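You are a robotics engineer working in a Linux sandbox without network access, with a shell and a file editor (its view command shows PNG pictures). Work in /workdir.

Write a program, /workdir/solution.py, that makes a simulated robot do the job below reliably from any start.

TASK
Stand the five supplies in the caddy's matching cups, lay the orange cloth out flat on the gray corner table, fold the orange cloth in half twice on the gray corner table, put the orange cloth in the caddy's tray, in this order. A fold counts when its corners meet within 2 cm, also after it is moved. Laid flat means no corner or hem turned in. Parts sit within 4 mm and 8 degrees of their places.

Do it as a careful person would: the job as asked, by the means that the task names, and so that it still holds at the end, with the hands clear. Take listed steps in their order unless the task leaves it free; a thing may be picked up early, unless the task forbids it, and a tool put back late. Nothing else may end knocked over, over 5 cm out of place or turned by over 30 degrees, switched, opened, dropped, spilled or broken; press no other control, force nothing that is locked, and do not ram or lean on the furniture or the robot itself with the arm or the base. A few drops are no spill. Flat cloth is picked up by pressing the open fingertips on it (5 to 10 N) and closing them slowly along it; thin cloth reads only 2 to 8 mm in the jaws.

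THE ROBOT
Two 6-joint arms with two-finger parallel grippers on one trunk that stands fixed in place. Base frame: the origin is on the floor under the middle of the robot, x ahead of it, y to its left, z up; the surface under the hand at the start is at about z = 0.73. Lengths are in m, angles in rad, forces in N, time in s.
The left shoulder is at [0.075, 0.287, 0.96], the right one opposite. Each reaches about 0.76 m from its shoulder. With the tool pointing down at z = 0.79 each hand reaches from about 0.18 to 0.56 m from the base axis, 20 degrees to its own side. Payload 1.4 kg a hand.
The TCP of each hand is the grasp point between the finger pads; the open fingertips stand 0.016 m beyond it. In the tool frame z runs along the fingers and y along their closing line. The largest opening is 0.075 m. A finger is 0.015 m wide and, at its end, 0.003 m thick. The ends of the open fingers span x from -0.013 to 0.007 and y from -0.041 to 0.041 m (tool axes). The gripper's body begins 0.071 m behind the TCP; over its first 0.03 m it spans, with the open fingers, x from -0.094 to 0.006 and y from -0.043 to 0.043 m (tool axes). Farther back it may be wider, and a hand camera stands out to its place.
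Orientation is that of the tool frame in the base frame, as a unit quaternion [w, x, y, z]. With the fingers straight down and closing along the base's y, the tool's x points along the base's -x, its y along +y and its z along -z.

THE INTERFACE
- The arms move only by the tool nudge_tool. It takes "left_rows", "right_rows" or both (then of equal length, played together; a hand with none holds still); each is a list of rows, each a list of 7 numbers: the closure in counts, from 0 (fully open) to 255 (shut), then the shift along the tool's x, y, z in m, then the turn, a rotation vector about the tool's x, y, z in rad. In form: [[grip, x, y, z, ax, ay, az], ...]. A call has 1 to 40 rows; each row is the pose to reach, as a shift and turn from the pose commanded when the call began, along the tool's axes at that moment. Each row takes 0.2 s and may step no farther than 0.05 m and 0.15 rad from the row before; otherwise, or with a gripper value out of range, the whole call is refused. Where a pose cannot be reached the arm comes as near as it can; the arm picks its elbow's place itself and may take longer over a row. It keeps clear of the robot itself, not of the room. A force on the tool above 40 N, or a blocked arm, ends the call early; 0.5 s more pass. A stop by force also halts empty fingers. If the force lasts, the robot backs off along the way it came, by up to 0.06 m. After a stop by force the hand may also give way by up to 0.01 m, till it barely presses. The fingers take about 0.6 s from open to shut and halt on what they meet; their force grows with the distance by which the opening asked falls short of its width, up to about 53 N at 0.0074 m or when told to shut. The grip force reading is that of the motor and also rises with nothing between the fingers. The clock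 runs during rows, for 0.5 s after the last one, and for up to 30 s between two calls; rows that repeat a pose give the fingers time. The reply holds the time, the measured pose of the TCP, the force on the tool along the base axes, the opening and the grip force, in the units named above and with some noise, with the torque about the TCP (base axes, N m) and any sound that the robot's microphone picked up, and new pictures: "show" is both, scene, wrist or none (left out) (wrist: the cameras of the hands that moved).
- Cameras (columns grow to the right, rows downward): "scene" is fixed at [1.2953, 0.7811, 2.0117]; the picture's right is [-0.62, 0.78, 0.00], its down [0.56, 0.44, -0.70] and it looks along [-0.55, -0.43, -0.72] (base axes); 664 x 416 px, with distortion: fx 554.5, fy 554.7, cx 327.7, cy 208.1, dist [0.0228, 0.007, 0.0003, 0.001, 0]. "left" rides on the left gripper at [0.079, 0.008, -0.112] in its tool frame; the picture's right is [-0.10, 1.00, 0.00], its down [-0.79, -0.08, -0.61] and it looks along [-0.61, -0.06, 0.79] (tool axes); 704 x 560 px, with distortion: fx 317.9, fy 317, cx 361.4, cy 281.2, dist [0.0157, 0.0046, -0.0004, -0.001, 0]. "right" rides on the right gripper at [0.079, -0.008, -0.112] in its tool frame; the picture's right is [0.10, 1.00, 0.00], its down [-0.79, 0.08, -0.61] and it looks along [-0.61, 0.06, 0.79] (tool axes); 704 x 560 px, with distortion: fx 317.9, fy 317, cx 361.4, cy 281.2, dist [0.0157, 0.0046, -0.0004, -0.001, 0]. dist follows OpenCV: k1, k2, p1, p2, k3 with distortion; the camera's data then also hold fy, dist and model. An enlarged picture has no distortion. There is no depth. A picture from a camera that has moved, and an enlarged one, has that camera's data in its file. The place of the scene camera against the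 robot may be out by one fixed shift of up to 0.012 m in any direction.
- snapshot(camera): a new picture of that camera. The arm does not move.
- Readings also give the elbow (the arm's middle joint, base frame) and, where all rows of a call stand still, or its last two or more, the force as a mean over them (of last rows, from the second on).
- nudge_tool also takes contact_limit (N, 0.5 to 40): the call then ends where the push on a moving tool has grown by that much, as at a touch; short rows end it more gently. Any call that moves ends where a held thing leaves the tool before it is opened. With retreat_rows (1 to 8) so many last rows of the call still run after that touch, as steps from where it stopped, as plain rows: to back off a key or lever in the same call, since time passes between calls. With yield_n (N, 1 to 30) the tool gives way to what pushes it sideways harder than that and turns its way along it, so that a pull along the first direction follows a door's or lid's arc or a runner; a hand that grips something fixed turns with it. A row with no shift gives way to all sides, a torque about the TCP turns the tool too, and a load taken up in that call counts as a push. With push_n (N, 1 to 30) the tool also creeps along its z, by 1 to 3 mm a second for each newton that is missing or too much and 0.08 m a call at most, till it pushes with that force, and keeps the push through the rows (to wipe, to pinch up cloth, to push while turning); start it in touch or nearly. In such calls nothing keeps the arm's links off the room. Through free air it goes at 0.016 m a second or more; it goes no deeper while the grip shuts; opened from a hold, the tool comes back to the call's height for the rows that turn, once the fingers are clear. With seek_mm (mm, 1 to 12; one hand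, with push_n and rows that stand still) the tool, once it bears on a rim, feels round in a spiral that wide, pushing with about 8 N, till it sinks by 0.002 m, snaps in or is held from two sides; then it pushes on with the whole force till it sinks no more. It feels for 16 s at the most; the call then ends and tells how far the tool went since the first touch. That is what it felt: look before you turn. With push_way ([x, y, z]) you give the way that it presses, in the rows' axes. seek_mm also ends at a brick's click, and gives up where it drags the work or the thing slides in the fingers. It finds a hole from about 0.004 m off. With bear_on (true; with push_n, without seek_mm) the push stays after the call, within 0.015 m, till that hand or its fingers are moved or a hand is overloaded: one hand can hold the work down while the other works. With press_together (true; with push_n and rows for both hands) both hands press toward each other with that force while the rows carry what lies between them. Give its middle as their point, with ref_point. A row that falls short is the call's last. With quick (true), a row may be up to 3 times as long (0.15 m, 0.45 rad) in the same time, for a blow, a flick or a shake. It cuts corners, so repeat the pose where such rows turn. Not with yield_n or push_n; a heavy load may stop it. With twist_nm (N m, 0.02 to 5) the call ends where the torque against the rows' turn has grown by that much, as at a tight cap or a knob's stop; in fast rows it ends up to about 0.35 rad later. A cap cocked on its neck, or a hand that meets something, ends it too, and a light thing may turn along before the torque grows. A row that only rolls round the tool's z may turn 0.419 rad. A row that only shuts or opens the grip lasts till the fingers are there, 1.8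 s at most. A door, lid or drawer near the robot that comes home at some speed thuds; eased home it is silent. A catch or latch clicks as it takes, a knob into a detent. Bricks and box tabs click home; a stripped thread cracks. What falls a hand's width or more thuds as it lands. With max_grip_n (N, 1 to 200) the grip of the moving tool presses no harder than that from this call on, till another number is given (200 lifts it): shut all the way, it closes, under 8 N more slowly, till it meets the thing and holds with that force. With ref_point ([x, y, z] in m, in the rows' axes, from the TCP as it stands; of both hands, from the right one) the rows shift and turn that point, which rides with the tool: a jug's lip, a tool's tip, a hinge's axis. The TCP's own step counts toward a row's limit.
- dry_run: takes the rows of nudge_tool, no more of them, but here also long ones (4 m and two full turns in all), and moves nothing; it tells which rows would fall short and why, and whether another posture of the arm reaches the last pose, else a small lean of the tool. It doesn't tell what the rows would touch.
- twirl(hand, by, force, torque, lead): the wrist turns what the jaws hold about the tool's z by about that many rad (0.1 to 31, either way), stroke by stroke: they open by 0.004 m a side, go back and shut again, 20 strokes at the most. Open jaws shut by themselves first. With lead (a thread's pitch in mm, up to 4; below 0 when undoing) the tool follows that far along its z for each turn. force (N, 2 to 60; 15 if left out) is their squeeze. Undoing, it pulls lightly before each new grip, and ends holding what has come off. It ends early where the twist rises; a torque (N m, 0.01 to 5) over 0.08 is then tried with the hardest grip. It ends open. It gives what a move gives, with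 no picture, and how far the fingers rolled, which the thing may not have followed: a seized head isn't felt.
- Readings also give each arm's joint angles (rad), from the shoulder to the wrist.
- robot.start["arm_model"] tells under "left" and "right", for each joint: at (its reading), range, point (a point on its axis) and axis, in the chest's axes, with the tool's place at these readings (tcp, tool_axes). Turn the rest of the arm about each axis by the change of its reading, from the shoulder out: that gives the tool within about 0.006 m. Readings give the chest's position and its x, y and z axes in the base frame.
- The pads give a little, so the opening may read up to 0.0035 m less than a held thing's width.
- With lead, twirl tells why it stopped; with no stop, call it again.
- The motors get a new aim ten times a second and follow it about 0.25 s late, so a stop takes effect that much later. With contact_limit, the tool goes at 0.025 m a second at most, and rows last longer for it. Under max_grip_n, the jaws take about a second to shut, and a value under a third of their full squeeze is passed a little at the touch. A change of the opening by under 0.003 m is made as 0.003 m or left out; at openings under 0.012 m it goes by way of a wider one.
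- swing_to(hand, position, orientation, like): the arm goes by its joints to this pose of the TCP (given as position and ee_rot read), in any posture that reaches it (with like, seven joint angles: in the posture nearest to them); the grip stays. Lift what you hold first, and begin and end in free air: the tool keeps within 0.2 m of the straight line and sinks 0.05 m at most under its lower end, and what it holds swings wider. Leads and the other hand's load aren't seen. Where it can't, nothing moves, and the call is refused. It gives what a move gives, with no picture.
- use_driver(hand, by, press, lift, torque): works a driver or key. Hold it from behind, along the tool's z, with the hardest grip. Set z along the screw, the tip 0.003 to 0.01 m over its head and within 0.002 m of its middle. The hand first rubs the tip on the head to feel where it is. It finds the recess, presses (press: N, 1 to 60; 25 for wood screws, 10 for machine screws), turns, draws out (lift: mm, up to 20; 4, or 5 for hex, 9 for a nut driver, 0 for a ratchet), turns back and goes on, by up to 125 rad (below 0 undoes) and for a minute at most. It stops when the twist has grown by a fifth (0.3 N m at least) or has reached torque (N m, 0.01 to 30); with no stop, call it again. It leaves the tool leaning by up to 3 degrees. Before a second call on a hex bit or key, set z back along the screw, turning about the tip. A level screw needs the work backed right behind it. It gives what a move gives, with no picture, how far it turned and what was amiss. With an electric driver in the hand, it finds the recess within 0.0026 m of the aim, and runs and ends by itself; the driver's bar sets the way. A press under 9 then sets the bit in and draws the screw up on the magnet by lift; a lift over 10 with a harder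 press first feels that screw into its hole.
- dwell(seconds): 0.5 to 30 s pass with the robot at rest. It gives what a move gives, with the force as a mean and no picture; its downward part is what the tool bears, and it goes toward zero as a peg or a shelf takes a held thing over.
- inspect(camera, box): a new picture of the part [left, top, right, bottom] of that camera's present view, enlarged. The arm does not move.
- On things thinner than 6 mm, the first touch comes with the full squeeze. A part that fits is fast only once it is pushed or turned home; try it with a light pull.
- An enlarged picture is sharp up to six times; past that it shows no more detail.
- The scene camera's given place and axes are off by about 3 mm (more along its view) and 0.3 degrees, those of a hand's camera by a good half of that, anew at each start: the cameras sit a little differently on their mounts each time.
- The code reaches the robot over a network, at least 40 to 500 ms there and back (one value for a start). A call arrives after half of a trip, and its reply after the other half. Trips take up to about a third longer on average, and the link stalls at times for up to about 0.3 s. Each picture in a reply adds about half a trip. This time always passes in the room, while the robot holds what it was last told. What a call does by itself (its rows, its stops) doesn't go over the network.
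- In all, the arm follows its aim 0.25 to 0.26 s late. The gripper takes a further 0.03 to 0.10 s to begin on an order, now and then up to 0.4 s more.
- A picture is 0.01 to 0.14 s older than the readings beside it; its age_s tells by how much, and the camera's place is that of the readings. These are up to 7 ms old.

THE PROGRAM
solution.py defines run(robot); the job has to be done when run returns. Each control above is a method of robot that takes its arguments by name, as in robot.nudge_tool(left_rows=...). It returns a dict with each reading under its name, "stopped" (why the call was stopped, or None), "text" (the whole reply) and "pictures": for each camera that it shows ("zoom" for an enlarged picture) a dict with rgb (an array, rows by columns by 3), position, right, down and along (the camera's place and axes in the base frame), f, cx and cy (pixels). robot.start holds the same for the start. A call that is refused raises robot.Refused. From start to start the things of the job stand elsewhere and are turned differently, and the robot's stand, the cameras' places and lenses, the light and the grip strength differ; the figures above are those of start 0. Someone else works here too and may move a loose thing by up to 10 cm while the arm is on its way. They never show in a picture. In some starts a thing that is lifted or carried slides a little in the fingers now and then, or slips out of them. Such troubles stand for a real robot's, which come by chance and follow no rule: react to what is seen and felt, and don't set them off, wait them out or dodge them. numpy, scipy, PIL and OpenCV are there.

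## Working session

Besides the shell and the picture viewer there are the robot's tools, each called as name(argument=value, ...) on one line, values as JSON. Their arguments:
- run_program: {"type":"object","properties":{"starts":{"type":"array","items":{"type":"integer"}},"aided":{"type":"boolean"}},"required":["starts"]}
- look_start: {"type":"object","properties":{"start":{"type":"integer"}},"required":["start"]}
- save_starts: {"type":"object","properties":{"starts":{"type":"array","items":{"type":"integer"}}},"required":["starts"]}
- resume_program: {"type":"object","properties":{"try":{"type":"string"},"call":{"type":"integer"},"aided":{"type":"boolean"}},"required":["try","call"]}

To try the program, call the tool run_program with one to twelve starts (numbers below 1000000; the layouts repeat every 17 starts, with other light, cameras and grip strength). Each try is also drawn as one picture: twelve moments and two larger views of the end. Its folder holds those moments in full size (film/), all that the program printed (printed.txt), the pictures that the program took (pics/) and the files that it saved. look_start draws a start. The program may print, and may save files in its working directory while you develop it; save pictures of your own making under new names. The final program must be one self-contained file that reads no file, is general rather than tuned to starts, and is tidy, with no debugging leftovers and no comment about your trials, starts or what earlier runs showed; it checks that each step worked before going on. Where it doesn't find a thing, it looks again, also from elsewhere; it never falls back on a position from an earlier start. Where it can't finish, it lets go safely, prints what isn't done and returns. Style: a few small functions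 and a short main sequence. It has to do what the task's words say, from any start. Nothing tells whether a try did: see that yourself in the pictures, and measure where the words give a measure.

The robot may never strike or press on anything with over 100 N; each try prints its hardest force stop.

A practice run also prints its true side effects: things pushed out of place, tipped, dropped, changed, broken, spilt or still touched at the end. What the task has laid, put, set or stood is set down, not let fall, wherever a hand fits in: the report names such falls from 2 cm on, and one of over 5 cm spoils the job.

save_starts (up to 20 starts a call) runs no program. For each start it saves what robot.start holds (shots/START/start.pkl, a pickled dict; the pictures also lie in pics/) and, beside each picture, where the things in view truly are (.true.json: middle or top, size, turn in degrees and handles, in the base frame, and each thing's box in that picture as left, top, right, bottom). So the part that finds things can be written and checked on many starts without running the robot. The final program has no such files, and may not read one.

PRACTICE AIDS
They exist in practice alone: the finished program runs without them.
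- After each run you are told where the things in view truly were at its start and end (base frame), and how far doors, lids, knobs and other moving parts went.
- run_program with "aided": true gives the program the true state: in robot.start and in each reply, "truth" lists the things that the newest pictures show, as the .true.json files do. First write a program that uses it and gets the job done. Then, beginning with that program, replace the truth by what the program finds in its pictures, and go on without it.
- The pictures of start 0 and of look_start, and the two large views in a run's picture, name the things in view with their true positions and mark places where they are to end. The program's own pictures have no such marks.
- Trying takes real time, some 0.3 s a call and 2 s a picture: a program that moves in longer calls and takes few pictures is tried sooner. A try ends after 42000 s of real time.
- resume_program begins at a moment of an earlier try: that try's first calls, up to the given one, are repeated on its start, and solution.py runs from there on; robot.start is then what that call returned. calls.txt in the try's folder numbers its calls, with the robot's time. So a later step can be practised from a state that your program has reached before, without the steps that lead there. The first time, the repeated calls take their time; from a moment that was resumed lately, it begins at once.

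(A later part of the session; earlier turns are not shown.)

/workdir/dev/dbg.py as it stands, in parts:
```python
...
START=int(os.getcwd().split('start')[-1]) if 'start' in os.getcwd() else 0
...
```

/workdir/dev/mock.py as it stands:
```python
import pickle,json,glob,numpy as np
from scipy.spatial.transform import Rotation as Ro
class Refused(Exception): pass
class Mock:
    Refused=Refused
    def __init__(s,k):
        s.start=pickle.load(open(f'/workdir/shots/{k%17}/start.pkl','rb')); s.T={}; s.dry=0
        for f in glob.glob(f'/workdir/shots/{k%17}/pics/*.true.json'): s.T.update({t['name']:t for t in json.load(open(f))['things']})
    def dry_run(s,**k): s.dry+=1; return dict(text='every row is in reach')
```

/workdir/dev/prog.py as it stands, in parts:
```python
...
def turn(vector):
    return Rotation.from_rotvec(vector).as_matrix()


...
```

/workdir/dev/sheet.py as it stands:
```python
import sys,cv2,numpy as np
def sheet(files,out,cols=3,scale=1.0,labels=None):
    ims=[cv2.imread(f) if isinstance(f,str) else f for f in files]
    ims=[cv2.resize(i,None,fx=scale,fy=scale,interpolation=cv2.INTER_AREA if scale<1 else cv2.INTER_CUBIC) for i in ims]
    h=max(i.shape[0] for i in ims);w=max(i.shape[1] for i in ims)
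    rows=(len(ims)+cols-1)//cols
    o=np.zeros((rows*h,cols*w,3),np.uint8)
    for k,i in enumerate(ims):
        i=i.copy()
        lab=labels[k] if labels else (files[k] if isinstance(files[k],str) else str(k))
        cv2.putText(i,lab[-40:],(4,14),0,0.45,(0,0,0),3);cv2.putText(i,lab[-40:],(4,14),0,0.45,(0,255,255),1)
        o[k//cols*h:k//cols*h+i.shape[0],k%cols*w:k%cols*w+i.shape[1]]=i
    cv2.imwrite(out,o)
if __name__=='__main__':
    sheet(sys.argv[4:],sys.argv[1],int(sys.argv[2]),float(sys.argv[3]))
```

run_program(starts=[1,4,8,53,79,98,104,153,171,195], aided=true)

```text
start 1: the program ran to its end; ended at 422 s after 237 calls; force stops 0; side effects: bed needles is still touched; picture: runs/017_start1/film.png
truly, at the start (base frame, m): green caddy middle [0.437, -0.204, 0.742], turned -76.0 degrees; alcohol bottle middle [0.362, -0.483, 0.783], turned -87.0 degrees; glue stick middle [0.363, -0.407, 0.778], turned -93.0 degrees; grease jar middle [0.413, -0.549, 0.756], turned -146.0 degrees; needle tube middle [0.436, -0.451, 0.773], turned -93.0 degrees; oil bottle middle [0.513, -0.415, 0.771], turned -93.0 degrees; orange cloth middle [0.563, 0.342, 0.731], its own corners [[0.365, 0.441, 0.731], [0.461, 0.155, 0.731], [0.751, 0.246, 0.731], [0.655, 0.532, 0.733]], 100% lying open; gray corner table top [0.526, -0.156, 0.73], turned -90.0 degrees; caddy's tray top [0.403, -0.212, 0.734], turned -76.0 degrees; supplies board middle [0.436, -0.451, 0.736], turned -93.0 degrees; teal t-shirt middle [0.6, -0.661, 0.772], its own corners (two of the hem, then the upper outer ends) [[0.504, -0.671, 0.732], [0.621, -0.648, 0.731], [0.505, -0.735, 0.74], [0.523, -0.597, 0.733]], the middle of its top edge [0.683, -0.713, 0.74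], 11% lying open
truly, at the end (base frame, m): green caddy middle [0.437, -0.204, 0.742], turned -76.0 degrees; alcohol bottle middle [0.361, -0.482, 0.783], turned -87.0 degrees; glue stick middle [0.362, -0.406, 0.778], turned -93.0 degrees; grease jar middle [0.532, -0.194, 0.766], turned -67.0 degrees; needle tube middle [0.563, -0.241, 0.79], turned 0.0 degrees; oil bottle middle [0.559, -0.268, 0.769], turned -98.0 degrees; orange cloth middle [0.563, 0.342, 0.731], its own corners [[0.365, 0.441, 0.731], [0.461, 0.155, 0.731], [0.751, 0.246, 0.731], [0.655, 0.532, 0.733]], 100% lying open; gray corner table top [0.526, -0.156, 0.73], turned -90.0 degrees; caddy's tray top [0.403, -0.212, 0.734], turned -76.0 degrees; supplies board middle [0.435, -0.45, 0.736], turned -93.0 degrees; teal t-shirt middle [0.6, -0.661, 0.772], its own corners (two of the hem, then the upper outer ends) [[0.504, -0.671, 0.732], [0.621, -0.648, 0.731], [0.505, -0.735, 0.74], [0.523, -0.597, 0.733]], the middle of its top edge [0.683, -0.713, 0.74], 11% lying open
ended TimeUp()

start 4: the program ran to its end; ended at 266 s after 195 calls; force stops 0; side effects: none; picture: runs/017_start4/film.png
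truly, at the start (base frame, m): green caddy middle [0.433, -0.077, 0.742], turned -71.0 degrees; alcohol bottle middle [0.362, -0.584, 0.748], turned 0.0 degrees; glue stick middle [0.442, -0.556, 0.743], turned -178.0 degrees; grease jar middle [0.257, -0.513, 0.758], turned 166.0 degrees; needle tube middle [0.36, -0.433, 0.773], turned -87.0 degrees; oil bottle middle [0.433, -0.389, 0.771], turned -87.0 degrees; orange cloth middle [0.574, 0.335, 0.731], its own corners [[0.425, 0.499, 0.731], [0.411, 0.197, 0.731], [0.714, 0.177, 0.731], [0.728, 0.479, 0.733]], 100% lying open; gray corner table top [0.491, -0.12, 0.73], turned -90.0 degrees; caddy's tray top [0.4, -0.088, 0.734], turned -71.0 degrees; supplies board middle [0.361, -0.433, 0.736], turned -87.0 degrees; teal t-shirt middle [0.564, -0.625, 0.772], its own corners (two of the hem, then the upper outer ends) [[0.469, -0.635, 0.732], [0.586, -0.613, 0.731], [0.47, -0.7, 0.74], [0.488, -0.562, 0.733]], the middle of its top edge [0.648, -0.678, 0.74], 11% lying open
truly, at the end (base frame, m): green caddy middle [0.432, -0.077, 0.742], turned -71.0 degrees; alcohol bottle middle [0.362, -0.584, 0.748], turned 0.0 degrees; glue stick middle [0.442, -0.556, 0.743], turned -178.0 degrees; grease jar middle [0.532, -0.056, 0.756], turned -136.0 degrees; needle tube middle [0.562, -0.083, 0.771], turned 33.0 degrees; oil bottle middle [0.56, -0.131, 0.769], turned -171.0 degrees; orange cloth middle [0.574, 0.335, 0.731], its own corners [[0.425, 0.499, 0.731], [0.411, 0.197, 0.731], [0.714, 0.177, 0.731], [0.728, 0.479, 0.733]], 100% lying open; gray corner table top [0.491, -0.12, 0.73], turned -90.0 degrees; caddy's tray top [0.399, -0.088, 0.734], turned -71.0 degrees; supplies board middle [0.358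, -0.433, 0.736], turned -86.0 degrees; teal t-shirt middle [0.564, -0.625, 0.772], its own corners (two of the hem, then the upper outer ends) [[0.469, -0.635, 0.732], [0.586, -0.613, 0.731], [0.47, -0.7, 0.74], [0.488, -0.562, 0.733]], the middle of its top edge [0.648, -0.678, 0.74], 11% lying open
not in their cups: alcohol bottle, glue stick

start 8: the program ran to its end; ended at 423 s after 243 calls; force stops 0; side effects: bed oil is still touched; picture: runs/017_start8/film.png
truly, at the start (base frame, m): green caddy middle [0.349, -0.195, 0.742], turned -96.0 degrees; alcohol bottle middle [0.386, -0.565, 0.783], turned 32.0 degrees; glue stick middle [0.22, -0.447, 0.778], turned -90.0 degrees; grease jar middle [0.182, -0.56, 0.758], turned 28.0 degrees; needle tube middle [0.295, -0.487, 0.773], turned -90.0 degrees; oil bottle middle [0.295, -0.611, 0.74], turned 4.0 degrees; orange cloth middle [0.526, 0.305, 0.73], its own corners [[0.389, 0.48, 0.731], [0.354, 0.179, 0.731], [0.655, 0.138, 0.731], [0.662, 0.41, 0.674]], 100% lying open; gray corner table top [0.42, -0.191, 0.73], turned -90.0 degrees; caddy's tray top [0.315, -0.191, 0.734], turned -96.0 degrees; supplies board middle [0.295, -0.487, 0.736], turned -90.0 degrees; teal t-shirt middle [0.493, -0.696, 0.772], its own corners (two of the hem, then the upper outer ends) [[0.398, -0.706, 0.732], [0.515, -0.683, 0.731], [0.399, -0.77, 0.74], [0.417, -0.633, 0.733]], the middle of its top edge [0.577, -0.749, 0.74], 11% lying open
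truly, at the end (base frame, m): green caddy middle [0.349, -0.195, 0.742], turned -96.0 degrees; alcohol bottle middle [0.461, -0.123, 0.781], turned 75.0 degrees; glue stick middle [0.454, -0.169, 0.776], turned -135.0 degrees; grease jar middle [0.449, -0.219, 0.756], turned 11.0 degrees; needle tube middle [0.444, -0.263, 0.771], turned -103.0 degrees; oil bottle middle [0.302, -0.223, 0.793], turned -2.0 degrees; orange cloth middle [0.526, 0.305, 0.73], its own corners [[0.389, 0.48, 0.731], [0.354, 0.179, 0.731], [0.655, 0.138, 0.731], [0.662, 0.41, 0.674]], 100% lying open; gray corner table top [0.42, -0.191, 0.73], turned -90.0 degrees; caddy's tray top [0.315, -0.191, 0.734], turned -96.0 degrees; supplies board middle [0.294, -0.485, 0.736], turned -90.0 degrees
ended TimeUp()

start 53: the program ran to its end; ended at 229 s after 147 calls; force stops 0; side effects: bed cloth is still touched; picture: runs/017_start53/film.png
truly, at the start (base frame, m): green caddy middle [0.367, -0.24, 0.742], turned -72.0 degrees; alcohol bottle middle [0.32, -0.617, 0.783], turned 25.0 degrees; glue stick middle [0.296, -0.568, 0.778], turned 34.0 degrees; grease jar middle [0.224, -0.615, 0.756], turned 144.0 degrees; needle tube middle [0.34, -0.543, 0.773], turned -102.0 degrees; oil bottle middle [0.422, -0.52, 0.771], turned -102.0 degrees; orange cloth middle [0.479, 0.28, 0.731], its own corners [[0.323, 0.438, 0.731], [0.322, 0.136, 0.731], [0.626, 0.129, 0.731], [0.626, 0.431, 0.733]], 100% lying open; gray corner table top [0.456, -0.226, 0.73], turned -90.0 degrees; caddy's tray top [0.333, -0.251, 0.734], turned -72.0 degrees; supplies board middle [0.34, -0.543, 0.736], turned -102.0 degrees; teal t-shirt middle [0.529, -0.731, 0.772], its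 own corners (two of the hem, then the upper outer ends) [[0.434, -0.741, 0.732], [0.55, -0.719, 0.731], [0.434, -0.806, 0.74], [0.452, -0.668, 0.733]], the middle of its top edge [0.613, -0.784, 0.74], 11% lying open
truly, at the end (base frame, m): green caddy middle [0.367, -0.24, 0.742], turned -72.0 degrees; alcohol bottle middle [0.32, -0.617, 0.783], turned 25.0 degrees; glue stick middle [0.296, -0.568, 0.778], turned 34.0 degrees; grease jar middle [0.224, -0.615, 0.756], turned 144.0 degrees; needle tube middle [0.34, -0.543, 0.773], turned -102.0 degrees; oil bottle middle [0.422, -0.52, 0.771], turned -102.0 degrees; orange cloth middle [0.315, -0.282, 0.748], its own corners [[0.261, -0.229, 0.744], [0.417, -0.257, 0.744], [0.371, -0.271, 0.735], [0.401, -0.318, 0.75]], 20% lying open; gray corner table top [0.456, -0.226, 0.73], turned -90.0 degrees; caddy's tray top [0.333, -0.251, 0.734], turned -72.0 degrees; supplies board middle [0.34, -0.543, 0.736], turned -102.0 degrees
ended Failed('the cloth is out of reach')

start 79: the program ran to its end; ended at 213 s after 120 calls; force stops 0; side effects: none; picture: runs/017_start79/film.png
truly, at the start (base frame, m): green caddy middle [0.324, -0.187, 0.742], turned -94.0 degrees; alcohol bottle middle [0.369, -0.512, 0.783], turned -86.0 degrees; glue stick middle [0.241, -0.617, 0.743], turned 4.0 degrees; grease jar middle [0.341, -0.571, 0.756], turned -36.0 degrees; needle tube middle [0.292, -0.477, 0.773], turned -86.0 degrees; oil bottle middle [0.428, -0.473, 0.765], turned 171.0 degrees; orange cloth middle [0.436, 0.296, 0.731], its own corners [[0.289, 0.461, 0.731], [0.272, 0.16, 0.731], [0.575, 0.137, 0.731], [0.591, 0.439, 0.733]], 100% lying open; gray corner table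 top [0.42, -0.191, 0.73], turned -90.0 degrees; caddy's tray top [0.289, -0.185, 0.734], turned -94.0 degrees; supplies board middle [0.292, -0.477, 0.736], turned -86.0 degrees
truly, at the end (base frame, m): green caddy middle [0.324, -0.187, 0.742], turned -94.0 degrees; alcohol bottle middle [0.369, -0.512, 0.783], turned -86.0 degrees; glue stick middle [0.241, -0.617, 0.743], turned 4.0 degrees; grease jar middle [0.341, -0.571, 0.756], turned -36.0 degrees; needle tube middle [0.292, -0.477, 0.773], turned -86.0 degrees; oil bottle middle [0.428, -0.473, 0.765], turned 171.0 degrees; orange cloth middle [0.37, 0.035, 0.744], its own corners [[0.284, 0.095, 0.739], [0.277, 0.071, 0.74], [0.319, 0.001, 0.742], [0.333, 0.005, 0.743]], 33% lying open; gray corner table top [0.42, -0.191, 0.73], turned -90.0 degrees; caddy's tray top [0.289, -0.185, 0.734], turned -94.0 degrees; supplies board middle [0.292, -0.477, 0.736], turned -86.0 degrees; teal t-shirt middle [0.493, -0.696, 0.772], its own corners (two of the hem, then the upper outer ends) [[0.398, -0.706, 0.732], [0.515, -0.683, 0.731], [0.399, -0.77, 0.74], [0.417, -0.633, 0.733]], the middle of its top edge [0.577, -0.749, 0.74], 11% lying open
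ended Failed('the cloth is out of reach')

start 98: the program ran to its end; ended at 233 s after 155 calls; force stops 0; side effects: bed cloth is still touched; picture: runs/017_start98/film.png
truly, at the start (base frame, m): green caddy middle [0.367, -0.285, 0.742], turned -89.0 degrees; alcohol bottle middle [0.394, -0.625, 0.777], turned 161.0 degrees; glue stick middle [0.289, -0.628, 0.772], turned 164.0 degrees; grease jar middle [0.463, -0.501, 0.758], turned -62.0 degrees; needle tube middle [0.348, -0.511, 0.773], turned -95.0 degrees; oil bottle middle [0.492, -0.6, 0.74], turned 85.0 degrees; orange cloth middle [0.539, 0.247, 0.731], its own corners [[0.405, 0.424, 0.731], [0.364, 0.125, 0.731], [0.664, 0.077, 0.731], [0.705, 0.376, 0.723]], 100% lying open; gray corner table top [0.456, -0.226, 0.73], turned -90.0 degrees; caddy's tray top [0.332, -0.285, 0.734], turned -89.0 degrees; supplies board middle [0.348, -0.511, 0.736], turned -95.0 degrees; teal t-shirt middle [0.529, -0.731, 0.772], its own corners (two of the hem, then the upper outer ends) [[0.434, -0.741, 0.732], [0.55, -0.719, 0.731], [0.434, -0.806, 0.74], [0.452, -0.668, 0.733]], the middle of its top edge [0.613, -0.784, 0.74], 11% lying open
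truly, at the end (base frame, m): green caddy middle [0.367, -0.285, 0.742], turned -89.0 degrees; alcohol bottle middle [0.394, -0.625, 0.777], turned 161.0 degrees; glue stick middle [0.289, -0.628, 0.772], turned 164.0 degrees; grease jar middle [0.463, -0.501, 0.758], turned -62.0 degrees; needle tube middle [0.348, -0.511, 0.773], turned -95.0 degrees; oil bottle middle [0.492, -0.6, 0.74], turned 85.0 degrees; orange cloth middle [0.349, -0.223, 0.755], its own corners [[0.388, -0.176, 0.774], [0.383, -0.197, 0.761], [0.366, -0.181, 0.763], [0.353, -0.173, 0.754]], 16% lying open; gray corner table top [0.456, -0.226, 0.73], turned -90.0 degrees; caddy's tray top [0.332, -0.285, 0.734], turned -89.0 degrees; supplies board middle [0.348, -0.511, 0.736], turned -95.0 degrees
ended Failed('the cloth is out of reach')

start 104: the program ran to its end; ended at 120 s after 81 calls; force stops 0; side effects: none; picture: runs/017_start104/film.png
truly, at the start (base frame, m): green caddy middle [0.367, -0.24, 0.742], turned -72.0 degrees; alcohol bottle middle [0.32, -0.617, 0.783], turned 25.0 degrees; glue stick middle [0.296, -0.568, 0.778], turned 34.0 degrees; grease jar middle [0.224, -0.615, 0.756], turned 144.0 degrees; needle tube middle [0.34, -0.543, 0.773], turned -102.0 degrees; oil bottle middle [0.422, -0.52, 0.771], turned -102.0 degrees; orange cloth middle [0.479, 0.28, 0.731], its own corners [[0.323, 0.438, 0.731], [0.322, 0.136, 0.731], [0.626, 0.129, 0.731], [0.626, 0.431, 0.733]], 100% lying open; gray corner table top [0.456, -0.226, 0.73], turned -90.0 degrees; caddy's tray top [0.333, -0.251, 0.734], turned -72.0 degrees; supplies board middle [0.34, -0.543, 0.736], turned -102.0 degrees; teal t-shirt middle [0.529, -0.731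, 0.772], its own corners (two of the hem, then the upper outer ends) [[0.434, -0.741, 0.732], [0.55, -0.719, 0.731], [0.434, -0.806, 0.74], [0.452, -0.668, 0.733]], the middle of its top edge [0.613, -0.784, 0.74], 11% lying open
truly, at the end (base frame, m): green caddy middle [0.367, -0.24, 0.742], turned -72.0 degrees; alcohol bottle middle [0.32, -0.617, 0.783], turned 25.0 degrees; glue stick middle [0.296, -0.568, 0.778], turned 34.0 degrees; grease jar middle [0.224, -0.615, 0.756], turned 144.0 degrees; needle tube middle [0.34, -0.543, 0.773], turned -102.0 degrees; oil bottle middle [0.422, -0.52, 0.771], turned -102.0 degrees; orange cloth middle [0.42, -0.003, 0.736], its own corners [[0.584, 0.018, 0.731], [0.286, 0.034, 0.733], [0.276, 0.03, 0.731], [0.568, -0.002, 0.731]], 36% lying open; gray corner table top [0.456, -0.226, 0.73], turned -90.0 degrees; caddy's tray top [0.333, -0.251, 0.734], turned -72.0 degrees; supplies board middle [0.34, -0.543, 0.736], turned -102.0 degrees
ended Failed('the cloth is out of reach')

start 153: the program ran to its end; ended at 157 s after 96 calls; force stops 0; side effects: none; picture: runs/017_start153/film.png
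truly, at the start (base frame, m): green caddy middle [0.383, -0.144, 0.742], turned -97.0 degrees; alcohol bottle middle [0.412, -0.538, 0.748], turned -1.0 degrees; glue stick middle [0.354, -0.466, 0.778], turned -104.0 degrees; grease jar middle [0.279, -0.436, 0.758], turned -84.0 degrees; needle tube middle [0.349, -0.388, 0.773], turned -84.0 degrees; oil bottle middle [0.42, -0.341, 0.771], turned -84.0 degrees; orange cloth middle [0.554, 0.382, 0.731], its own corners [[0.41, 0.551, 0.731], [0.387, 0.249, 0.731], [0.689, 0.22, 0.731], [0.709, 0.519, 0.714]], 100% lying open; gray corner table top [0.456, -0.085, 0.73], turned -90.0 degrees; caddy's tray top [0.348, -0.14, 0.734], turned -97.0 degrees; supplies board middle [0.349, -0.388, 0.736], turned -84.0 degrees
truly, at the end (base frame, m): green caddy middle [0.383, -0.144, 0.742], turned -97.0 degrees; alcohol bottle middle [0.412, -0.538, 0.748], turned -1.0 degrees; glue stick middle [0.354, -0.466, 0.778], turned -104.0 degrees; grease jar middle [0.279, -0.436, 0.758], turned -84.0 degrees; needle tube middle [0.349, -0.388, 0.773], turned -84.0 degrees; oil bottle middle [0.42, -0.341, 0.771], turned -84.0 degrees; orange cloth middle [0.46, 0.021, 0.737], its own corners [[0.621, 0.07, 0.731], [0.322, 0.037, 0.731], [0.301, 0.018, 0.731], [0.596, 0.052, 0.731]], 36% lying open; gray corner table top [0.456, -0.085, 0.73], turned -90.0 degrees; caddy's tray top [0.348, -0.14, 0.734], turned -97.0 degrees; supplies board middle [0.349, -0.388, 0.736], turned -84.0 degrees; teal t-shirt middle [0.529, -0.59, 0.772], its own corners (two of the hem, then the upper outer ends) [[0.434, -0.6, 0.732], [0.55, -0.577, 0.731], [0.434, -0.664, 0.74], [0.452, -0.527, 0.733]], the middle of its top edge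 [0.613, -0.642, 0.74], 11% lying open
ended Failed('the cloth is out of reach')

start 171: the program ran to its end; ended at 272 s after 164 calls; force stops 0; side effects: none; picture: runs/017_start171/film.png
truly, at the start (base frame, m): green caddy middle [0.437, -0.204, 0.742], turned -76.0 degrees; alcohol bottle middle [0.362, -0.483, 0.783], turned -87.0 degrees; glue stick middle [0.363, -0.407, 0.778], turned -93.0 degrees; grease jar middle [0.413, -0.549, 0.756], turned -146.0 degrees; needle tube middle [0.436, -0.451, 0.773], turned -93.0 degrees; oil bottle middle [0.513, -0.415, 0.771], turned -93.0 degrees; orange cloth middle [0.563, 0.342, 0.731], its own corners [[0.365, 0.441, 0.731], [0.461, 0.155, 0.731], [0.751, 0.246, 0.731], [0.655, 0.532, 0.733]], 100% lying open; gray corner table top [0.526, -0.156, 0.73], turned -90.0 degrees; caddy's tray top [0.403, -0.212, 0.734], turned -76.0 degrees; supplies board middle [0.436, -0.451, 0.736], turned -93.0 degrees
truly, at the end (base frame, m): green caddy middle [0.437, -0.204, 0.742], turned -76.0 degrees; alcohol bottle middle [0.362, -0.483, 0.783], turned -87.0 degrees; glue stick middle [0.326, -0.396, 0.75], turned -110.0 degrees; grease jar middle [0.413, -0.549, 0.756], turned -146.0 degrees; needle tube middle [0.436, -0.451, 0.773], turned -93.0 degrees; oil bottle middle [0.513, -0.415, 0.771], turned -93.0 degrees; orange cloth middle [0.374, -0.205, 0.749], its own corners [[0.443, -0.169, 0.747], [0.41, -0.161, 0.735], [0.42, -0.194, 0.75], [0.448, -0.169, 0.739]], 21% lying open; gray corner table top [0.526, -0.156, 0.73], turned -90.0 degrees; caddy's tray top [0.403, -0.212, 0.734], turned -76.0 degrees; supplies board middle [0.436, -0.451, 0.736], turned -93.0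 degrees

start 195: the program ran to its end; ended at 264 s after 139 calls; force stops 0; side effects: none; picture: runs/017_start195/film.png
truly, at the start (base frame, m): green caddy middle [0.349, -0.195, 0.742], turned -96.0 degrees; alcohol bottle middle [0.386, -0.565, 0.783], turned 32.0 degrees; glue stick middle [0.22, -0.447, 0.778], turned -90.0 degrees; grease jar middle [0.182, -0.56, 0.758], turned 28.0 degrees; needle tube middle [0.295, -0.487, 0.773], turned -90.0 degrees; oil bottle middle [0.295, -0.611, 0.74], turned 4.0 degrees; orange cloth middle [0.526, 0.305, 0.73], its own corners [[0.389, 0.48, 0.731], [0.354, 0.179, 0.731], [0.655, 0.138, 0.731], [0.662, 0.41, 0.674]], 100% lying open; gray corner table top [0.42, -0.191, 0.73], turned -90.0 degrees; caddy's tray top [0.315, -0.191, 0.734], turned -96.0 degrees; supplies board middle [0.295, -0.487, 0.736], turned -90.0 degrees; teal t-shirt middle [0.493, -0.696, 0.772], its own corners (two of the hem, then the upper outer ends) [[0.398, -0.706, 0.732], [0.515, -0.683, 0.731], [0.399, -0.77, 0.74], [0.417, -0.633, 0.733]], the middle of its top edge [0.577, -0.749, 0.74], 11% lying open
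truly, at the end (base frame, m): green caddy middle [0.349, -0.195, 0.742], turned -96.0 degrees; alcohol bottle middle [0.386, -0.565, 0.783], turned 32.0 degrees; glue stick middle [0.22, -0.447, 0.778], turned -90.0 degrees; grease jar middle [0.182, -0.56, 0.758], turned 28.0 degrees; needle tube middle [0.295, -0.487, 0.773], turned -90.0 degrees; oil bottle middle [0.295, -0.611, 0.74], turned 4.0 degrees; orange cloth middle [0.375, 0.008, 0.745], its own corners [[0.376, 0.064, 0.74], [0.299, 0.002, 0.731], [0.337, -0.056, 0.745], [0.358, -0.007, 0.735]], 24% lying open; gray corner table top [0.42, -0.191, 0.73], turned -90.0 degrees; caddy's tray top [0.315, -0.191, 0.734], turned -96.0 degrees; supplies board middle [0.295, -0.487, 0.736], turned -90.0 degrees; teal t-shirt middle [0.493, -0.696, 0.772], its own corners (two of the hem, then the upper outer ends) [[0.398, -0.706, 0.732], [0.515, -0.683, 0.731], [0.399, -0.77, 0.74], [0.417, -0.633, 0.733]], the middle of its top edge [0.577, -0.749, 0.74], 11% lying open
ended Failed('the cloth is out of reach')
```

```bash
cd /workdir; for s in 53 79 98 104 153 171 195; do echo "=== $s"; cut -c1-190 runs/017_start$s/log.txt | grep -v -e pinch3 -e tray -e "two sides"; done
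```

```text
=== 53
57 start sides [302,302,308,300] area 0.0907 gaps [302,302,304,303,432,423] 1.0 0.733 NR [318,138] yaw -1 err [[-4,2],[-6,5],[-2,5],[-7,0]]
66  hover 0 [-4,5,1] 310
66  hover 1 [0,2,1] 309
85 MOVE False None
87  pinched [[-143,None],[-128,141]] off [2,-4] tilt [0.65,0.1]
87 pinch1 gaps [303,302,269,259,406,396] 0.92 0.747 [[347,440,731],[341,137,731],[610,130,731],[606,432,733]] [0.0026,0.0026]
98 MOVE False fell short
102 MOVE False fell short
105 fold1 gaps [285,276,50,23,299,263] 0.36 0.77 [[531,14,733],[247,46,731],[232,-2,731],[508,10,731]] [0.025,0.0246]
117 one sides [296,141,254,74] area 0.0307 gaps [285,276,50,23,299,263] 0.36 0.77 NR [214,-24] yaw -7 err [[-18,-22],[0,-72],[-14,68],[-5,-2]]
128  hover 0 [19,15,1] 273
128  hover 1 [0,3,1] 249
152  pinched [[None,124],[-110,None]] off [-1,-1] tilt [0.68,0.68]
152 pinch2 gaps [269,237,49,41,277,230] 0.31 0.769 [[528,28,734],[259,44,731],[252,-5,731],[488,18,731]] [0.0131,0.0048]
171 fold2 gaps [115,101,69,39,137,93] 0.27 0.775 [[388,77,744],[291,16,731],[325,-45,731],[382,39,736]] [0.025,0.0253]
190 MOVE False None
=== 79
69 start sides [300,301,305,301] area 0.0908 gaps [301,302,303,302,432,423] 1.0 0.733 NR [276,162] yaw -6 err [[4,2],[-1,-5],[9,-7],[7,1]]
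78  hover 0 [-3,-10,1] 297
78  hover 1 [-7,5,1] 308
100  pinched [[-133,132],[-136,None]] off [0,-4] tilt [0.51,0.1]
100 pinch1 gaps [302,302,269,262,407,398] 0.92 0.752 [[306,460,731],[287,158,731],[556,138,731],[568,440,733]] [0.0019,0.0026]
113 MOVE False fell short
122 fold1 gaps [289,284,5,35,294,279] 0.36 0.781 [[553,64,731],[264,66,733],[259,65,731],[541,31,731]] [0.0246,0.0253]
132 one sides [300,141,266,94] area 0.0321 gaps [289,284,5,35,294,279] 0.36 0.781 NR [238,-32] yaw 2 err [[-21,-97],[-3,-55],[-35,52],[-1,-5]]
143  hover 0 [2,20,1] 318
143  hover 1 [-2,0,1] 259
168  pinched [[None,None],[None,None]] off [11,-3] tilt [0.68,0.68]
168 pinch2 gaps [276,260,5,78,279,258] 0.36 0.784 [[563,69,731],[288,42,733],[285,38,731],[542,-7,731]] [0.0,0.0026]
198 fold2 gaps [25,14,81,102,100,86] 0.33 0.781 [[284,95,739],[277,71,740],[319,1,742],[333,5,743]] [0.025,0.025]
=== 98
59 start sides [300,297,300,297] area 0.0890 gaps [301,301,303,303,433,423] 1.0 0.732 NR [364,130] yaw -9 err [[0,5],[-4,5],[-3,0],[1,0]]
67  hover 0 [-2,2,1] 301
67  hover 1 [1,-4,1] 295
91  pinched [[-132,130],[-116,None]] off [1,-3] tilt [0.65,0.1]
91 pinch1 gaps [302,303,262,256,406,391] 0.9 0.762 [[434,427,731],[385,128,731],[643,78,731],[686,378,733]] [0.0017,0.002]
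101 MOVE False None
102 MOVE False fell short
107 MOVE True fell short
108 fold1 gaps [293,284,24,31,316,262] 0.33 0.764 [[566,37,731],[273,22,733],[251,11,731],[535,33,731]] [0.0254,0.0251]
122 one sides [283,126,310,70] area 0.0303 gaps [293,284,24,31,316,262] 0.33 0.764 NR [262,-54] yaw 4 err [[11,-65],[9,-67],[-20,55],[-5,3]]
134  hover 0 blind [True,False]
134  hover 1 [5,4,1] 305
155  pinched [[None,138],[None,None]] off [-3,-3] tilt [0.68,0.68]
155 pinch2 gaps [281,285,28,34,309,258] 0.38 0.778 [[555,50,731],[274,27,733],[247,19,731],[532,24,731]] [0.0026,0.0]
176 fold2 gaps [16,34,63,93,79,77] 0.24 0.775 [[275,68,731],[277,52,731],[281,-11,732],[315,-16,731]] [0.0254,0.025]
225 MOVE False fell short
233 MOVE True fell short
=== 104
58 start sides [300,304,306,300] area 0.0910 gaps [302,302,304,303,432,423] 1.0 0.733 NR [322,144] yaw -2 err [[0,8],[-4,3],[4,5],[1,6]]
67  hover 0 [-3,2,1] 313
67  hover 1 [-7,9,1] 306
86 MOVE False None
88  pinched [[-145,None],[-132,134]] off [2,5] tilt [0.65,0.1]
88 pinch1 gaps [303,302,265,262,406,396] 0.92 0.746 [[349,444,731],[344,141,731],[609,132,731],[611,434,734]] [0.0027,0.0024]
99 MOVE False None
100 MOVE False fell short
108 fold1 gaps [298,293,10,25,308,284] 0.36 0.755 [[584,18,731],[286,34,733],[276,30,731],[568,-2,731]] [0.0252,0.0252]
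117 one sides [295,109,311,54] area 0.0312 gaps [298,293,10,25,308,284] 0.36 0.755 NR [264,-38] yaw -5 err [[-12,-68],[-10,-62],[-14,26],[-16,-14]]
=== 153
60 start sides [303,258,311,303] area 0.0902 gaps [302,300,303,301,432,420] 1.0 0.732 NR [388,254] yaw -5 err [[1,5],[1,6],[9,-37],[6,5]]
74 tug 0 [-132,-130,-2] rot -3 None [[10,3,-1]] [9.2]
77 slid gaps [302,302,304,303,432,423] 1.0 0.733 [[266,433,731],[266,131,731],[570,125,731],[569,427,733]] [0.0749,0.0]
89 slid sides [300,302,304,300] area 0.0904 gaps [302,302,304,303,432,423] 1.0 0.733 NR [266,136] yaw -2 err [[0,5],[-4,3],[3,3],[2,3]]
97  hover 0 [-11,-5,1] 295
97  hover 1 [3,1,1] 307
121  pinched [[-134,122],[-132,138]] off [-3,-6] tilt [0.44,0.1]
121 pinch1 gaps [303,303,267,265,407,399] 0.92 0.759 [[281,432,731],[277,129,731],[544,121,731],[546,424,733]] [0.0022,0.0018]
132 MOVE False None
134 MOVE False fell short
143 fold1 gaps [300,296,28,30,324,274] 0.36 0.767 [[621,70,731],[322,37,731],[301,18,731],[596,52,731]] [0.0248,0.0248]
153 one sides [298,95,302,128] area 0.0312 gaps [300,296,28,30,324,274] 0.36 0.767 NR [310,-58] yaw 6 err [[9,-76],[10,-78],[-1,-2],[-4,33]]
=== 171
59 start sides [302,299,309,299] area 0.0906 gaps [301,301,303,303,432,423] 1.0 0.733 NR [460,166] yaw 18 err [[-1,11],[-3,12],[5,12],[1,9]]
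72 tug 1 [-136,-94,-2] rot -27 None [[20,0,-2]] [8.6]
75 slid gaps [300,301,303,303,431,423] 1.0 0.733 [[271,405,731],[317,108,731],[618,148,731],[572,446,733]] [0.0751,0.0]
86 slid sides [301,297,303,297] area 0.0892 gaps [300,301,303,303,431,423] 1.0 0.733 NR [316,118] yaw 8 err [[-1,10],[-4,12],[0,8],[1,7]]
94  hover 0 [4,5,1] 307
94  hover 1 [2,1,1] 306
117  pinched [[-135,143],[-123,135]] off [3,-7] tilt [0.72,0.1]
117 pinch1 gaps [302,303,267,255,405,394] 0.91 0.755 [[292,408,731],[341,109,731],[605,150,731],[544,447,734]] [0.0023,0.002]
126 MOVE False fell short
128 MOVE False fell short
132 MOVE True fell short
136 fold1 gaps [300,257,41,30,287,271] 0.4 0.761 [[555,72,731],[255,56,732],[272,20,743],[526,63,731]] [0.0252,0.0249]
149 one sides [298,92,288,118] area 0.0329 gaps [300,257,41,30,287,271] 0.4 0.761 NR [260,-56] yaw 12 err [[-12,-76],[26,-59],[-11,24],[3,6]]
160  hover 0 [-5,14,1] 310
160  hover 1 [7,-3,1] 291
183  pinched [[None,149],[None,135]] off [9,9] tilt [0.68,0.68]
183 pinch2 gaps [287,244,46,28,271,261] 0.37 0.762 [[551,70,731],[264,49,731],[286,9,737],[525,59,731]] [0.0017,0.0032]
203 fold2 gaps [40,43,84,29,72,54] 0.29 0.767 [[305,53,744],[269,66,731],[288,-16,732],[302,24,740]] [0.0249,0.0255]
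=== 195
70 start sides [301,222,317,300] area 0.0865 gaps [303,277,303,287,433,389] 1.0 0.733 NR [354,180] yaw -8 err [[0,1],[-3,2],[20,-50],[-1,-2]]
88 tug 2 [-101,-51,-2] rot -2 fell short [[13,18,1],[45,9,-1]] [5.9,14.3]
94 slid gaps [300,302,302,303,431,424] 1.0 0.733 [[284,408,731],[242,110,731],[541,62,731],[584,361,733]] [0.0,0.0]
110 slid sides [300,298,306,299] area 0.0891 gaps [300,302,302,303,431,424] 1.0 0.733 NR [242,108] yaw -9 err [[0,-2],[-3,0],[0,-5],[-2,-4]]
118  hover 0 [1,1,1] 302
118  hover 1 [-2,5,1] 306
144  pinched [[-136,138],[-132,138]] off [-4,-3] tilt [0.3,0.1]
144 pinch1 gaps [301,302,270,263,406,400] 0.93 0.752 [[303,401,731],[254,104,731],[521,58,731],[563,358,733]] [0.0018,0.0021]
156 MOVE False None
158 MOVE False fell short
163 MOVE False fell short
167 fold1 gaps [287,286,7,18,294,279] 0.37 0.768 [[540,31,732],[254,2,733],[247,0,731],[533,14,731]] [0.0244,0.025]
183 one sides [292,115,275,84] area 0.0309 gaps [287,286,7,18,294,279] 0.37 0.768 NR [242,-32] yaw -1 err [[-5,-32],[1,-52],[-20,45],[-8,50]]
196  hover 0 [5,7,1] 300
196  hover 1 [-14,-4,1] 279
224  pinched [[None,164],[-126,None]] off [-2,0] tilt [0.68,0.68]
224 pinch2 gaps [278,276,13,44,291,263] 0.36 0.777 [[540,25,732],[263,-4,732],[250,-6,731],[526,-17,731]] [0.0146,0.0049]
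230 MOVE True stopped in row 11 (left hand): the held thing left the tool; the commanded pose is now the measured one
246 fold2 gaps [99,54,70,73,126,59] 0.24 0.77 [[376,64,740],[299,2,731],[337,-56,745],[358,-7,735]] [0.025,0.0252]
```

```bash
cd /workdir; python dev/sheet.py pics/s.png 4 0.6 runs/017_start153/z*slid.jpg runs/017_start153/z*pinch1* runs/017_start153/z*fold1* runs/017_start171/z02*  runs/017_start171/z*fold1* runs/017_start195/z02* runs/017_start195/z*fold1* runs/017_start104/z*pinch1* runs/017_start104/z*fold1* runs/017_start53/z*fold1* runs/017_start53/z*pinch2*; ls runs/017_start153
```

```text
calls.txt
dry.txt
film
film.png
log.txt
pics
printed.txt
solution.py
trace.txt
views.pkl
z01_start.jpg
z02_slid.jpg
z03_slid.jpg
z04_pinch1.jpg
z05_fold1.jpg
z06_one.jpg
```

View /workdir/pics/s.png

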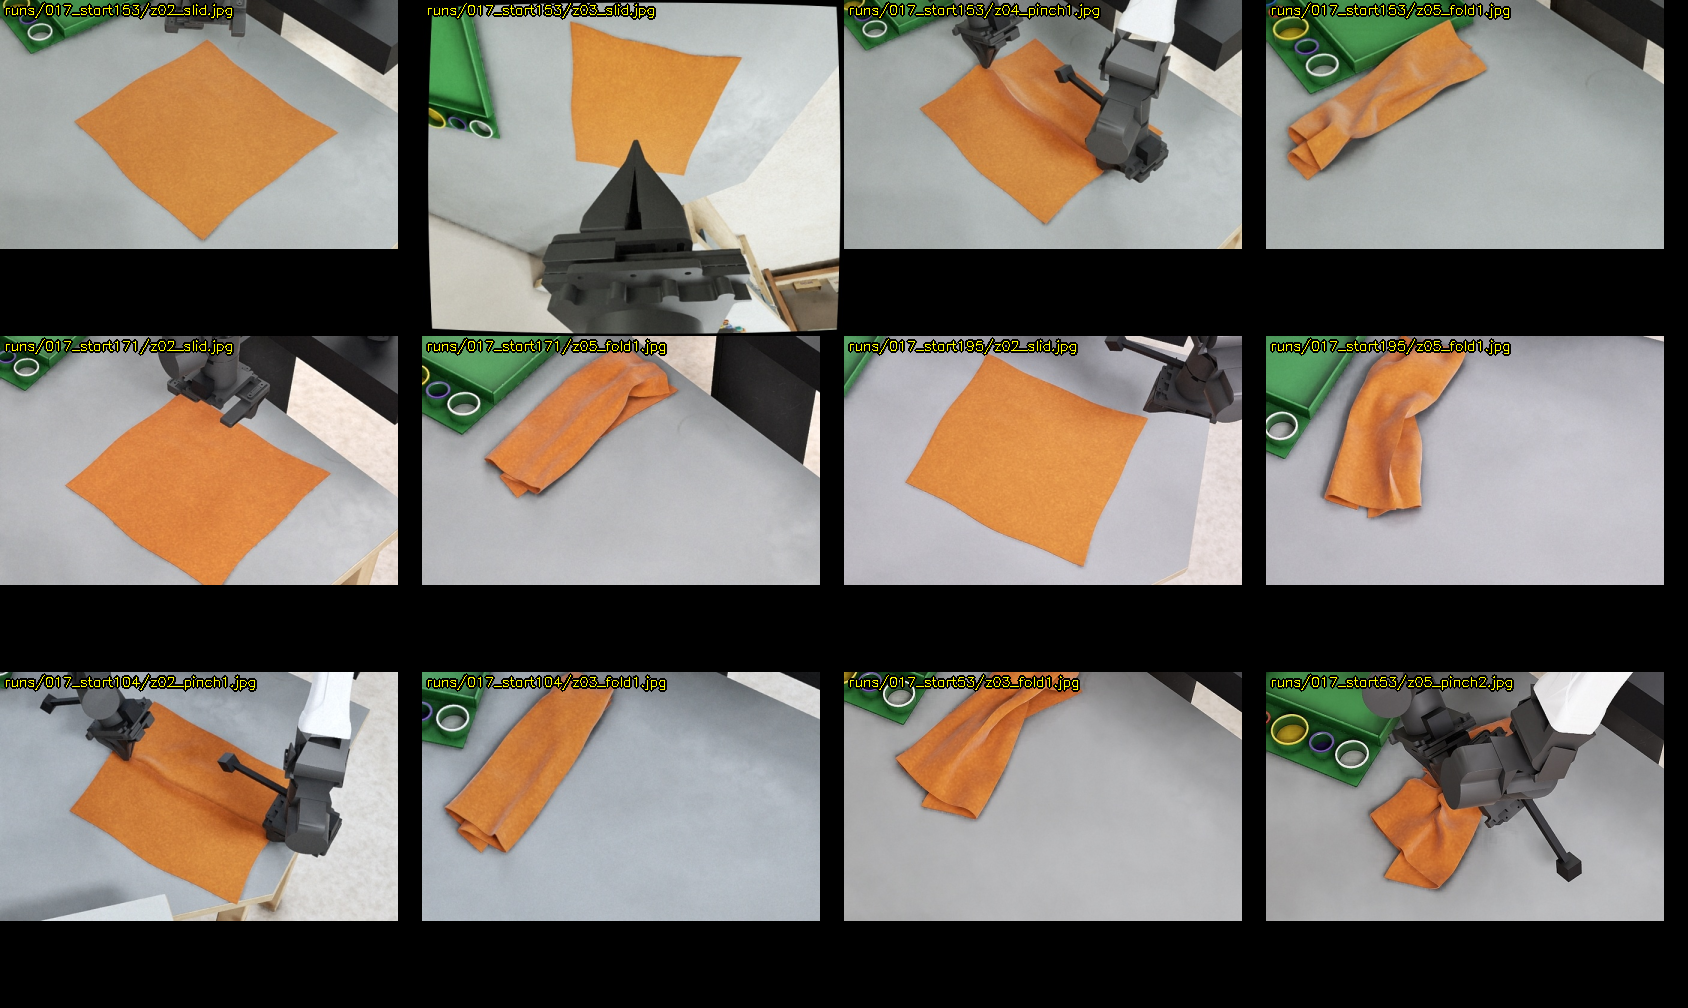

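```bash
cd /workdir
for s in 53 79 104 153 195; do echo "== $s"; tail -4 runs/017_start$s/dry.txt | cut -c1-260; done; awk '$2>=86 && $2<=112' runs/017_start104/trace.txt | cut -c1-420
```

```text
== 53
83.9 [('right', 1, array([0.471, 0.152, 0.776])), ('left', 1, array([0.474, 0.428, 0.776]))] right hand would fall short: row 1 (row 1: the arm is stretched; short by 0.012 m and 0.017 rad; no clear posture reaches the last
97.0 [('right', 4, array([0.274, 0.19 , 0.755])), ('left', 4, array([0.546, 0.19 , 0.754]))] left hand would fall short: row 2 (row 2: the arm would meet the other arm; short by 0.068 m and 0.157 rad; another posture of the
100.6 [('right', 2, array([0.271, 0.03 , 0.996])), ('left', 2, array([0.546, 0.04 , 0.967]))] right hand would fall short: row 1 (row 1: the arm would meet the other arm; short by 0.019 m and 0.0 rad; no clear posture reache
184.2 [('right', 2, array([ 0.501, -0.054,  0.808])), ('left', 2, array([0.377, 0.15 , 0.808]))] right hand would fall short: row 2 (row 2: joint 4 at its end (1 is at the shoulder); short by 0.01 m and 0.035 rad; no clear post
== 79
46.2 [('right', 5, array([ 0.176, -0.253,  0.918]))] right hand would fall short: row 3, 4, 5 (row 3: the arm would meet the robot's body; short by 0.004 m and 0.035 rad; no clear pos
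111.4 [('right', 4, array([0.274, 0.19 , 0.755])), ('left', 4, array([0.546, 0.19 , 0.754]))] right hand would fall short: row 1, 2 (row 1: the arm would meet the other arm; short by 0.028 m and 0.0 rad; another posture of t
== 104
39.4 [('right', 5, array([ 0.209, -0.272,  0.918]))] right hand would fall short: row 4, 5 (row 4: the arm would meet the robot's body; short by 0.027 m and 0.209 rad; no clear postur
85.4 [('right', 1, array([0.475, 0.157, 0.776])), ('left', 1, array([0.475, 0.437, 0.776]))] right hand would fall short: row 1 (row 1: the arm is stretched; short by 0.012 m and 0.052 rad; no clear posture reaches the last
88.2 [('right', 7, array([ 0.273, -0.007,  0.927])), ('left', 7, array([ 0.542, -0.007,  0.926]))] left hand would fall short: row 6, 7 (row 6: the arm would meet the other arm; short by 0.006 m and 0.017 rad; no clear posture re
98.9 [('right', 4, array([0.273, 0.19 , 0.755])), ('left', 4, array([0.546, 0.19 , 0.754]))] left hand would fall short: row 2 (row 2: the arm would meet the other arm; short by 0.078 m and 0.192 rad; another posture of the
== 153
43.4 [('right', 5, array([ 0.241, -0.21 ,  0.918]))] right hand would fall short: row 4, 5 (row 4: the arm would meet the robot's body; short by 0.008 m and 0.07 rad; no clear posture
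43.4 [('right', 6, array([ 0.211, -0.225,  0.883]))] right hand would fall short: row 4, 5, 6 (row 4: the arm would meet the robot's body; short by 0.041 m and 0.297 rad; no clear pos
121.4 [('right', 7, array([ 0.274, -0.007,  0.927])), ('left', 7, array([ 0.542, -0.007,  0.926]))] left hand would fall short: row 6, 7 (row 6: the arm would meet the other arm; short by 0.016 m and 0.052 rad; another posture of 
132.4 [('right', 4, array([0.274, 0.19 , 0.755])), ('left', 4, array([0.546, 0.19 , 0.754]))] left hand would fall short: row 1 (row 1: the arm would meet the other arm; short by 0.02 m and 0.052 rad; another posture of the 
== 195
51.0 [('right', 5, array([ 0.203, -0.251,  0.918]))] right hand would fall short: row 4, 5 (row 4: the arm would meet the robot's body; short by 0.03 m and 0.279 rad; no clear posture
144.1 [('right', 7, array([ 0.275, -0.007,  0.927])), ('left', 7, array([ 0.54 , -0.007,  0.926]))] left hand would fall short: row 6, 7 (row 6: the arm would meet the other arm; short by 0.005 m and 0.017 rad; another posture of 
156.2 [('right', 4, array([0.275, 0.19 , 0.755])), ('left', 4, array([0.544, 0.19 , 0.754]))] left hand would fall short: row 2 (row 2: the arm would meet the other arm; short by 0.039 m and 0.105 rad; another posture of the
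161.5 [('right', 2, array([0.272, 0.033, 0.989])), ('left', 2, array([0.548, 0.042, 0.975]))] right hand would fall short: row 1 (row 1: the arm would meet the other arm; short by 0.019 m and 0.0 rad; no clear posture reache
40 86.4 {'right_rows': 2, 'left_rows': 2} | l [0.474 0.437 0.754] q[-0.38  0.9   1.46  0.71  1.62  1.17] w0.0027 F[-2.9, -0.5, 2.9] | r [0.471 0.153 0.754] q[ 0.76  1.53  0.27  0.87  1.13 -0.66] w0.0024 F[0.6, 0.4, 3.9] ['right hand out of reach, approached as far as the arm can: row 1 (row 1: the arm is stretched; short by 0.007 m and 0.035 rad)']
41 87.3 {'right_rows': 1, 'show': 'wrist'} | r [0.471 0.153 0.754] q[ 0.76  1.53  0.27  0.87  1.13 -0.66] w0.0024 F[0.5, -0.4, 1.9] 
42 88.2 {'left_rows': 1, 'show': 'wrist'} | l [0.475 0.437 0.755] q[-0.38  0.9   1.46  0.71  1.62  1.17] w0.0027 F[-1.2, 0.2, 1.7] 
43 97.7 {'right_rows': 36, 'left_rows': 36} | l [0.538 0.01  0.92 ] q[0.59 0.99 0.64 1.03 1.83 0.58] w0.0027 F[0.9, -1.1, 0.4] | r [ 0.278 -0.002  0.92 ] q[0.95 0.45 1.48 1.28 1.91 1.65] w0.0024 F[3.0, 1.4, -0.1] 
44 98.9 {'right_rows': 3, 'left_rows': 3} | l [ 0.536 -0.004  0.918] q[0.61 0.99 0.66 0.99 1.84 0.54] w0.0027 F[-7.1, 4.2, -2.0] | r [ 0.276 -0.008  0.922] q[0.95 0.45 1.47 1.35 1.91 1.89] w0.0027 F[0.6, -2.0, -1.1] 
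45 100.1 {'right_rows': 28, 'left_rows': 28} | l [ 0.535 -0.     0.908] q[0.6  0.98 0.7  0.96 1.82 0.53] w0.0027 F[-4.2, 2.1, -1.1] | r [ 0.277 -0.007  0.922] q[0.96 0.46 1.47 1.35 1.91 1.9 ] w0.0027 F[1.0, -1.6, -0.7] ['right hand out of reach, approached as far as the arm can: row 1 (row 1: the arm would meet the other arm; short by 0.003 m and 0.0 rad)', 'the left forearm leant on something, up to 4 N']
46 101.2 {'right_rows': 15, 'left_rows': 15} | l [0.537 0.009 0.899] q[0.58 0.98 0.74 0.94 1.8  0.51] w0.0027 F[2.3, -3.4, 1.1] | r [ 0.278 -0.003  0.92 ] q[0.96 0.47 1.46 1.34 1.91 1.89] w0.0027 F[1.3, -2.5, -1.2] ['right hand out of reach, approached as far as the arm can: row 1 (row 1: the arm would meet the other arm; short by 0.014 m and 0.105 rad)']
47 102.8 {'right_rows': 4, 'left_rows': 4} | l [0.546 0.011 0.905] q[0.57 0.97 0.75 0.91 1.81 0.51] w0.0252 F[-0.2, -0.1, 0.5] | r [ 0.271 -0.001  0.92 ] q[0.96 0.47 1.46 1.35 1.88 1.89] w0.0252 F[-0.9, -2.5, -1.6] 
48 105.0 {'right_rows': 7, 'left_rows': 7} | l [0.548 0.015 0.98 ] q[0.56 0.88 0.64 1.   1.81 0.5 ] w0.0252 F[8.0, -5.4, 2.1] | r [0.269 0.005 0.991] q[0.97 0.3  1.42 1.38 1.88 1.89] w0.0252 F[3.3, 3.0, 0.7] ['the right forearm leant on something, up to 4 N']
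49 108.2 {'right_rows': 12, 'left_rows': 12} | l [0.279 0.422 1.021] q[-0.45  0.08  1.6   1.43  1.52 -0.44] w0.0252 F[0.6, -1.1, -0.7] | r [ 0.281 -0.415  1.019] q[-0.38  0.11  1.56  1.52  1.6  -0.35] w0.0252 F[-2.0, 1.9, -2.2] 
```

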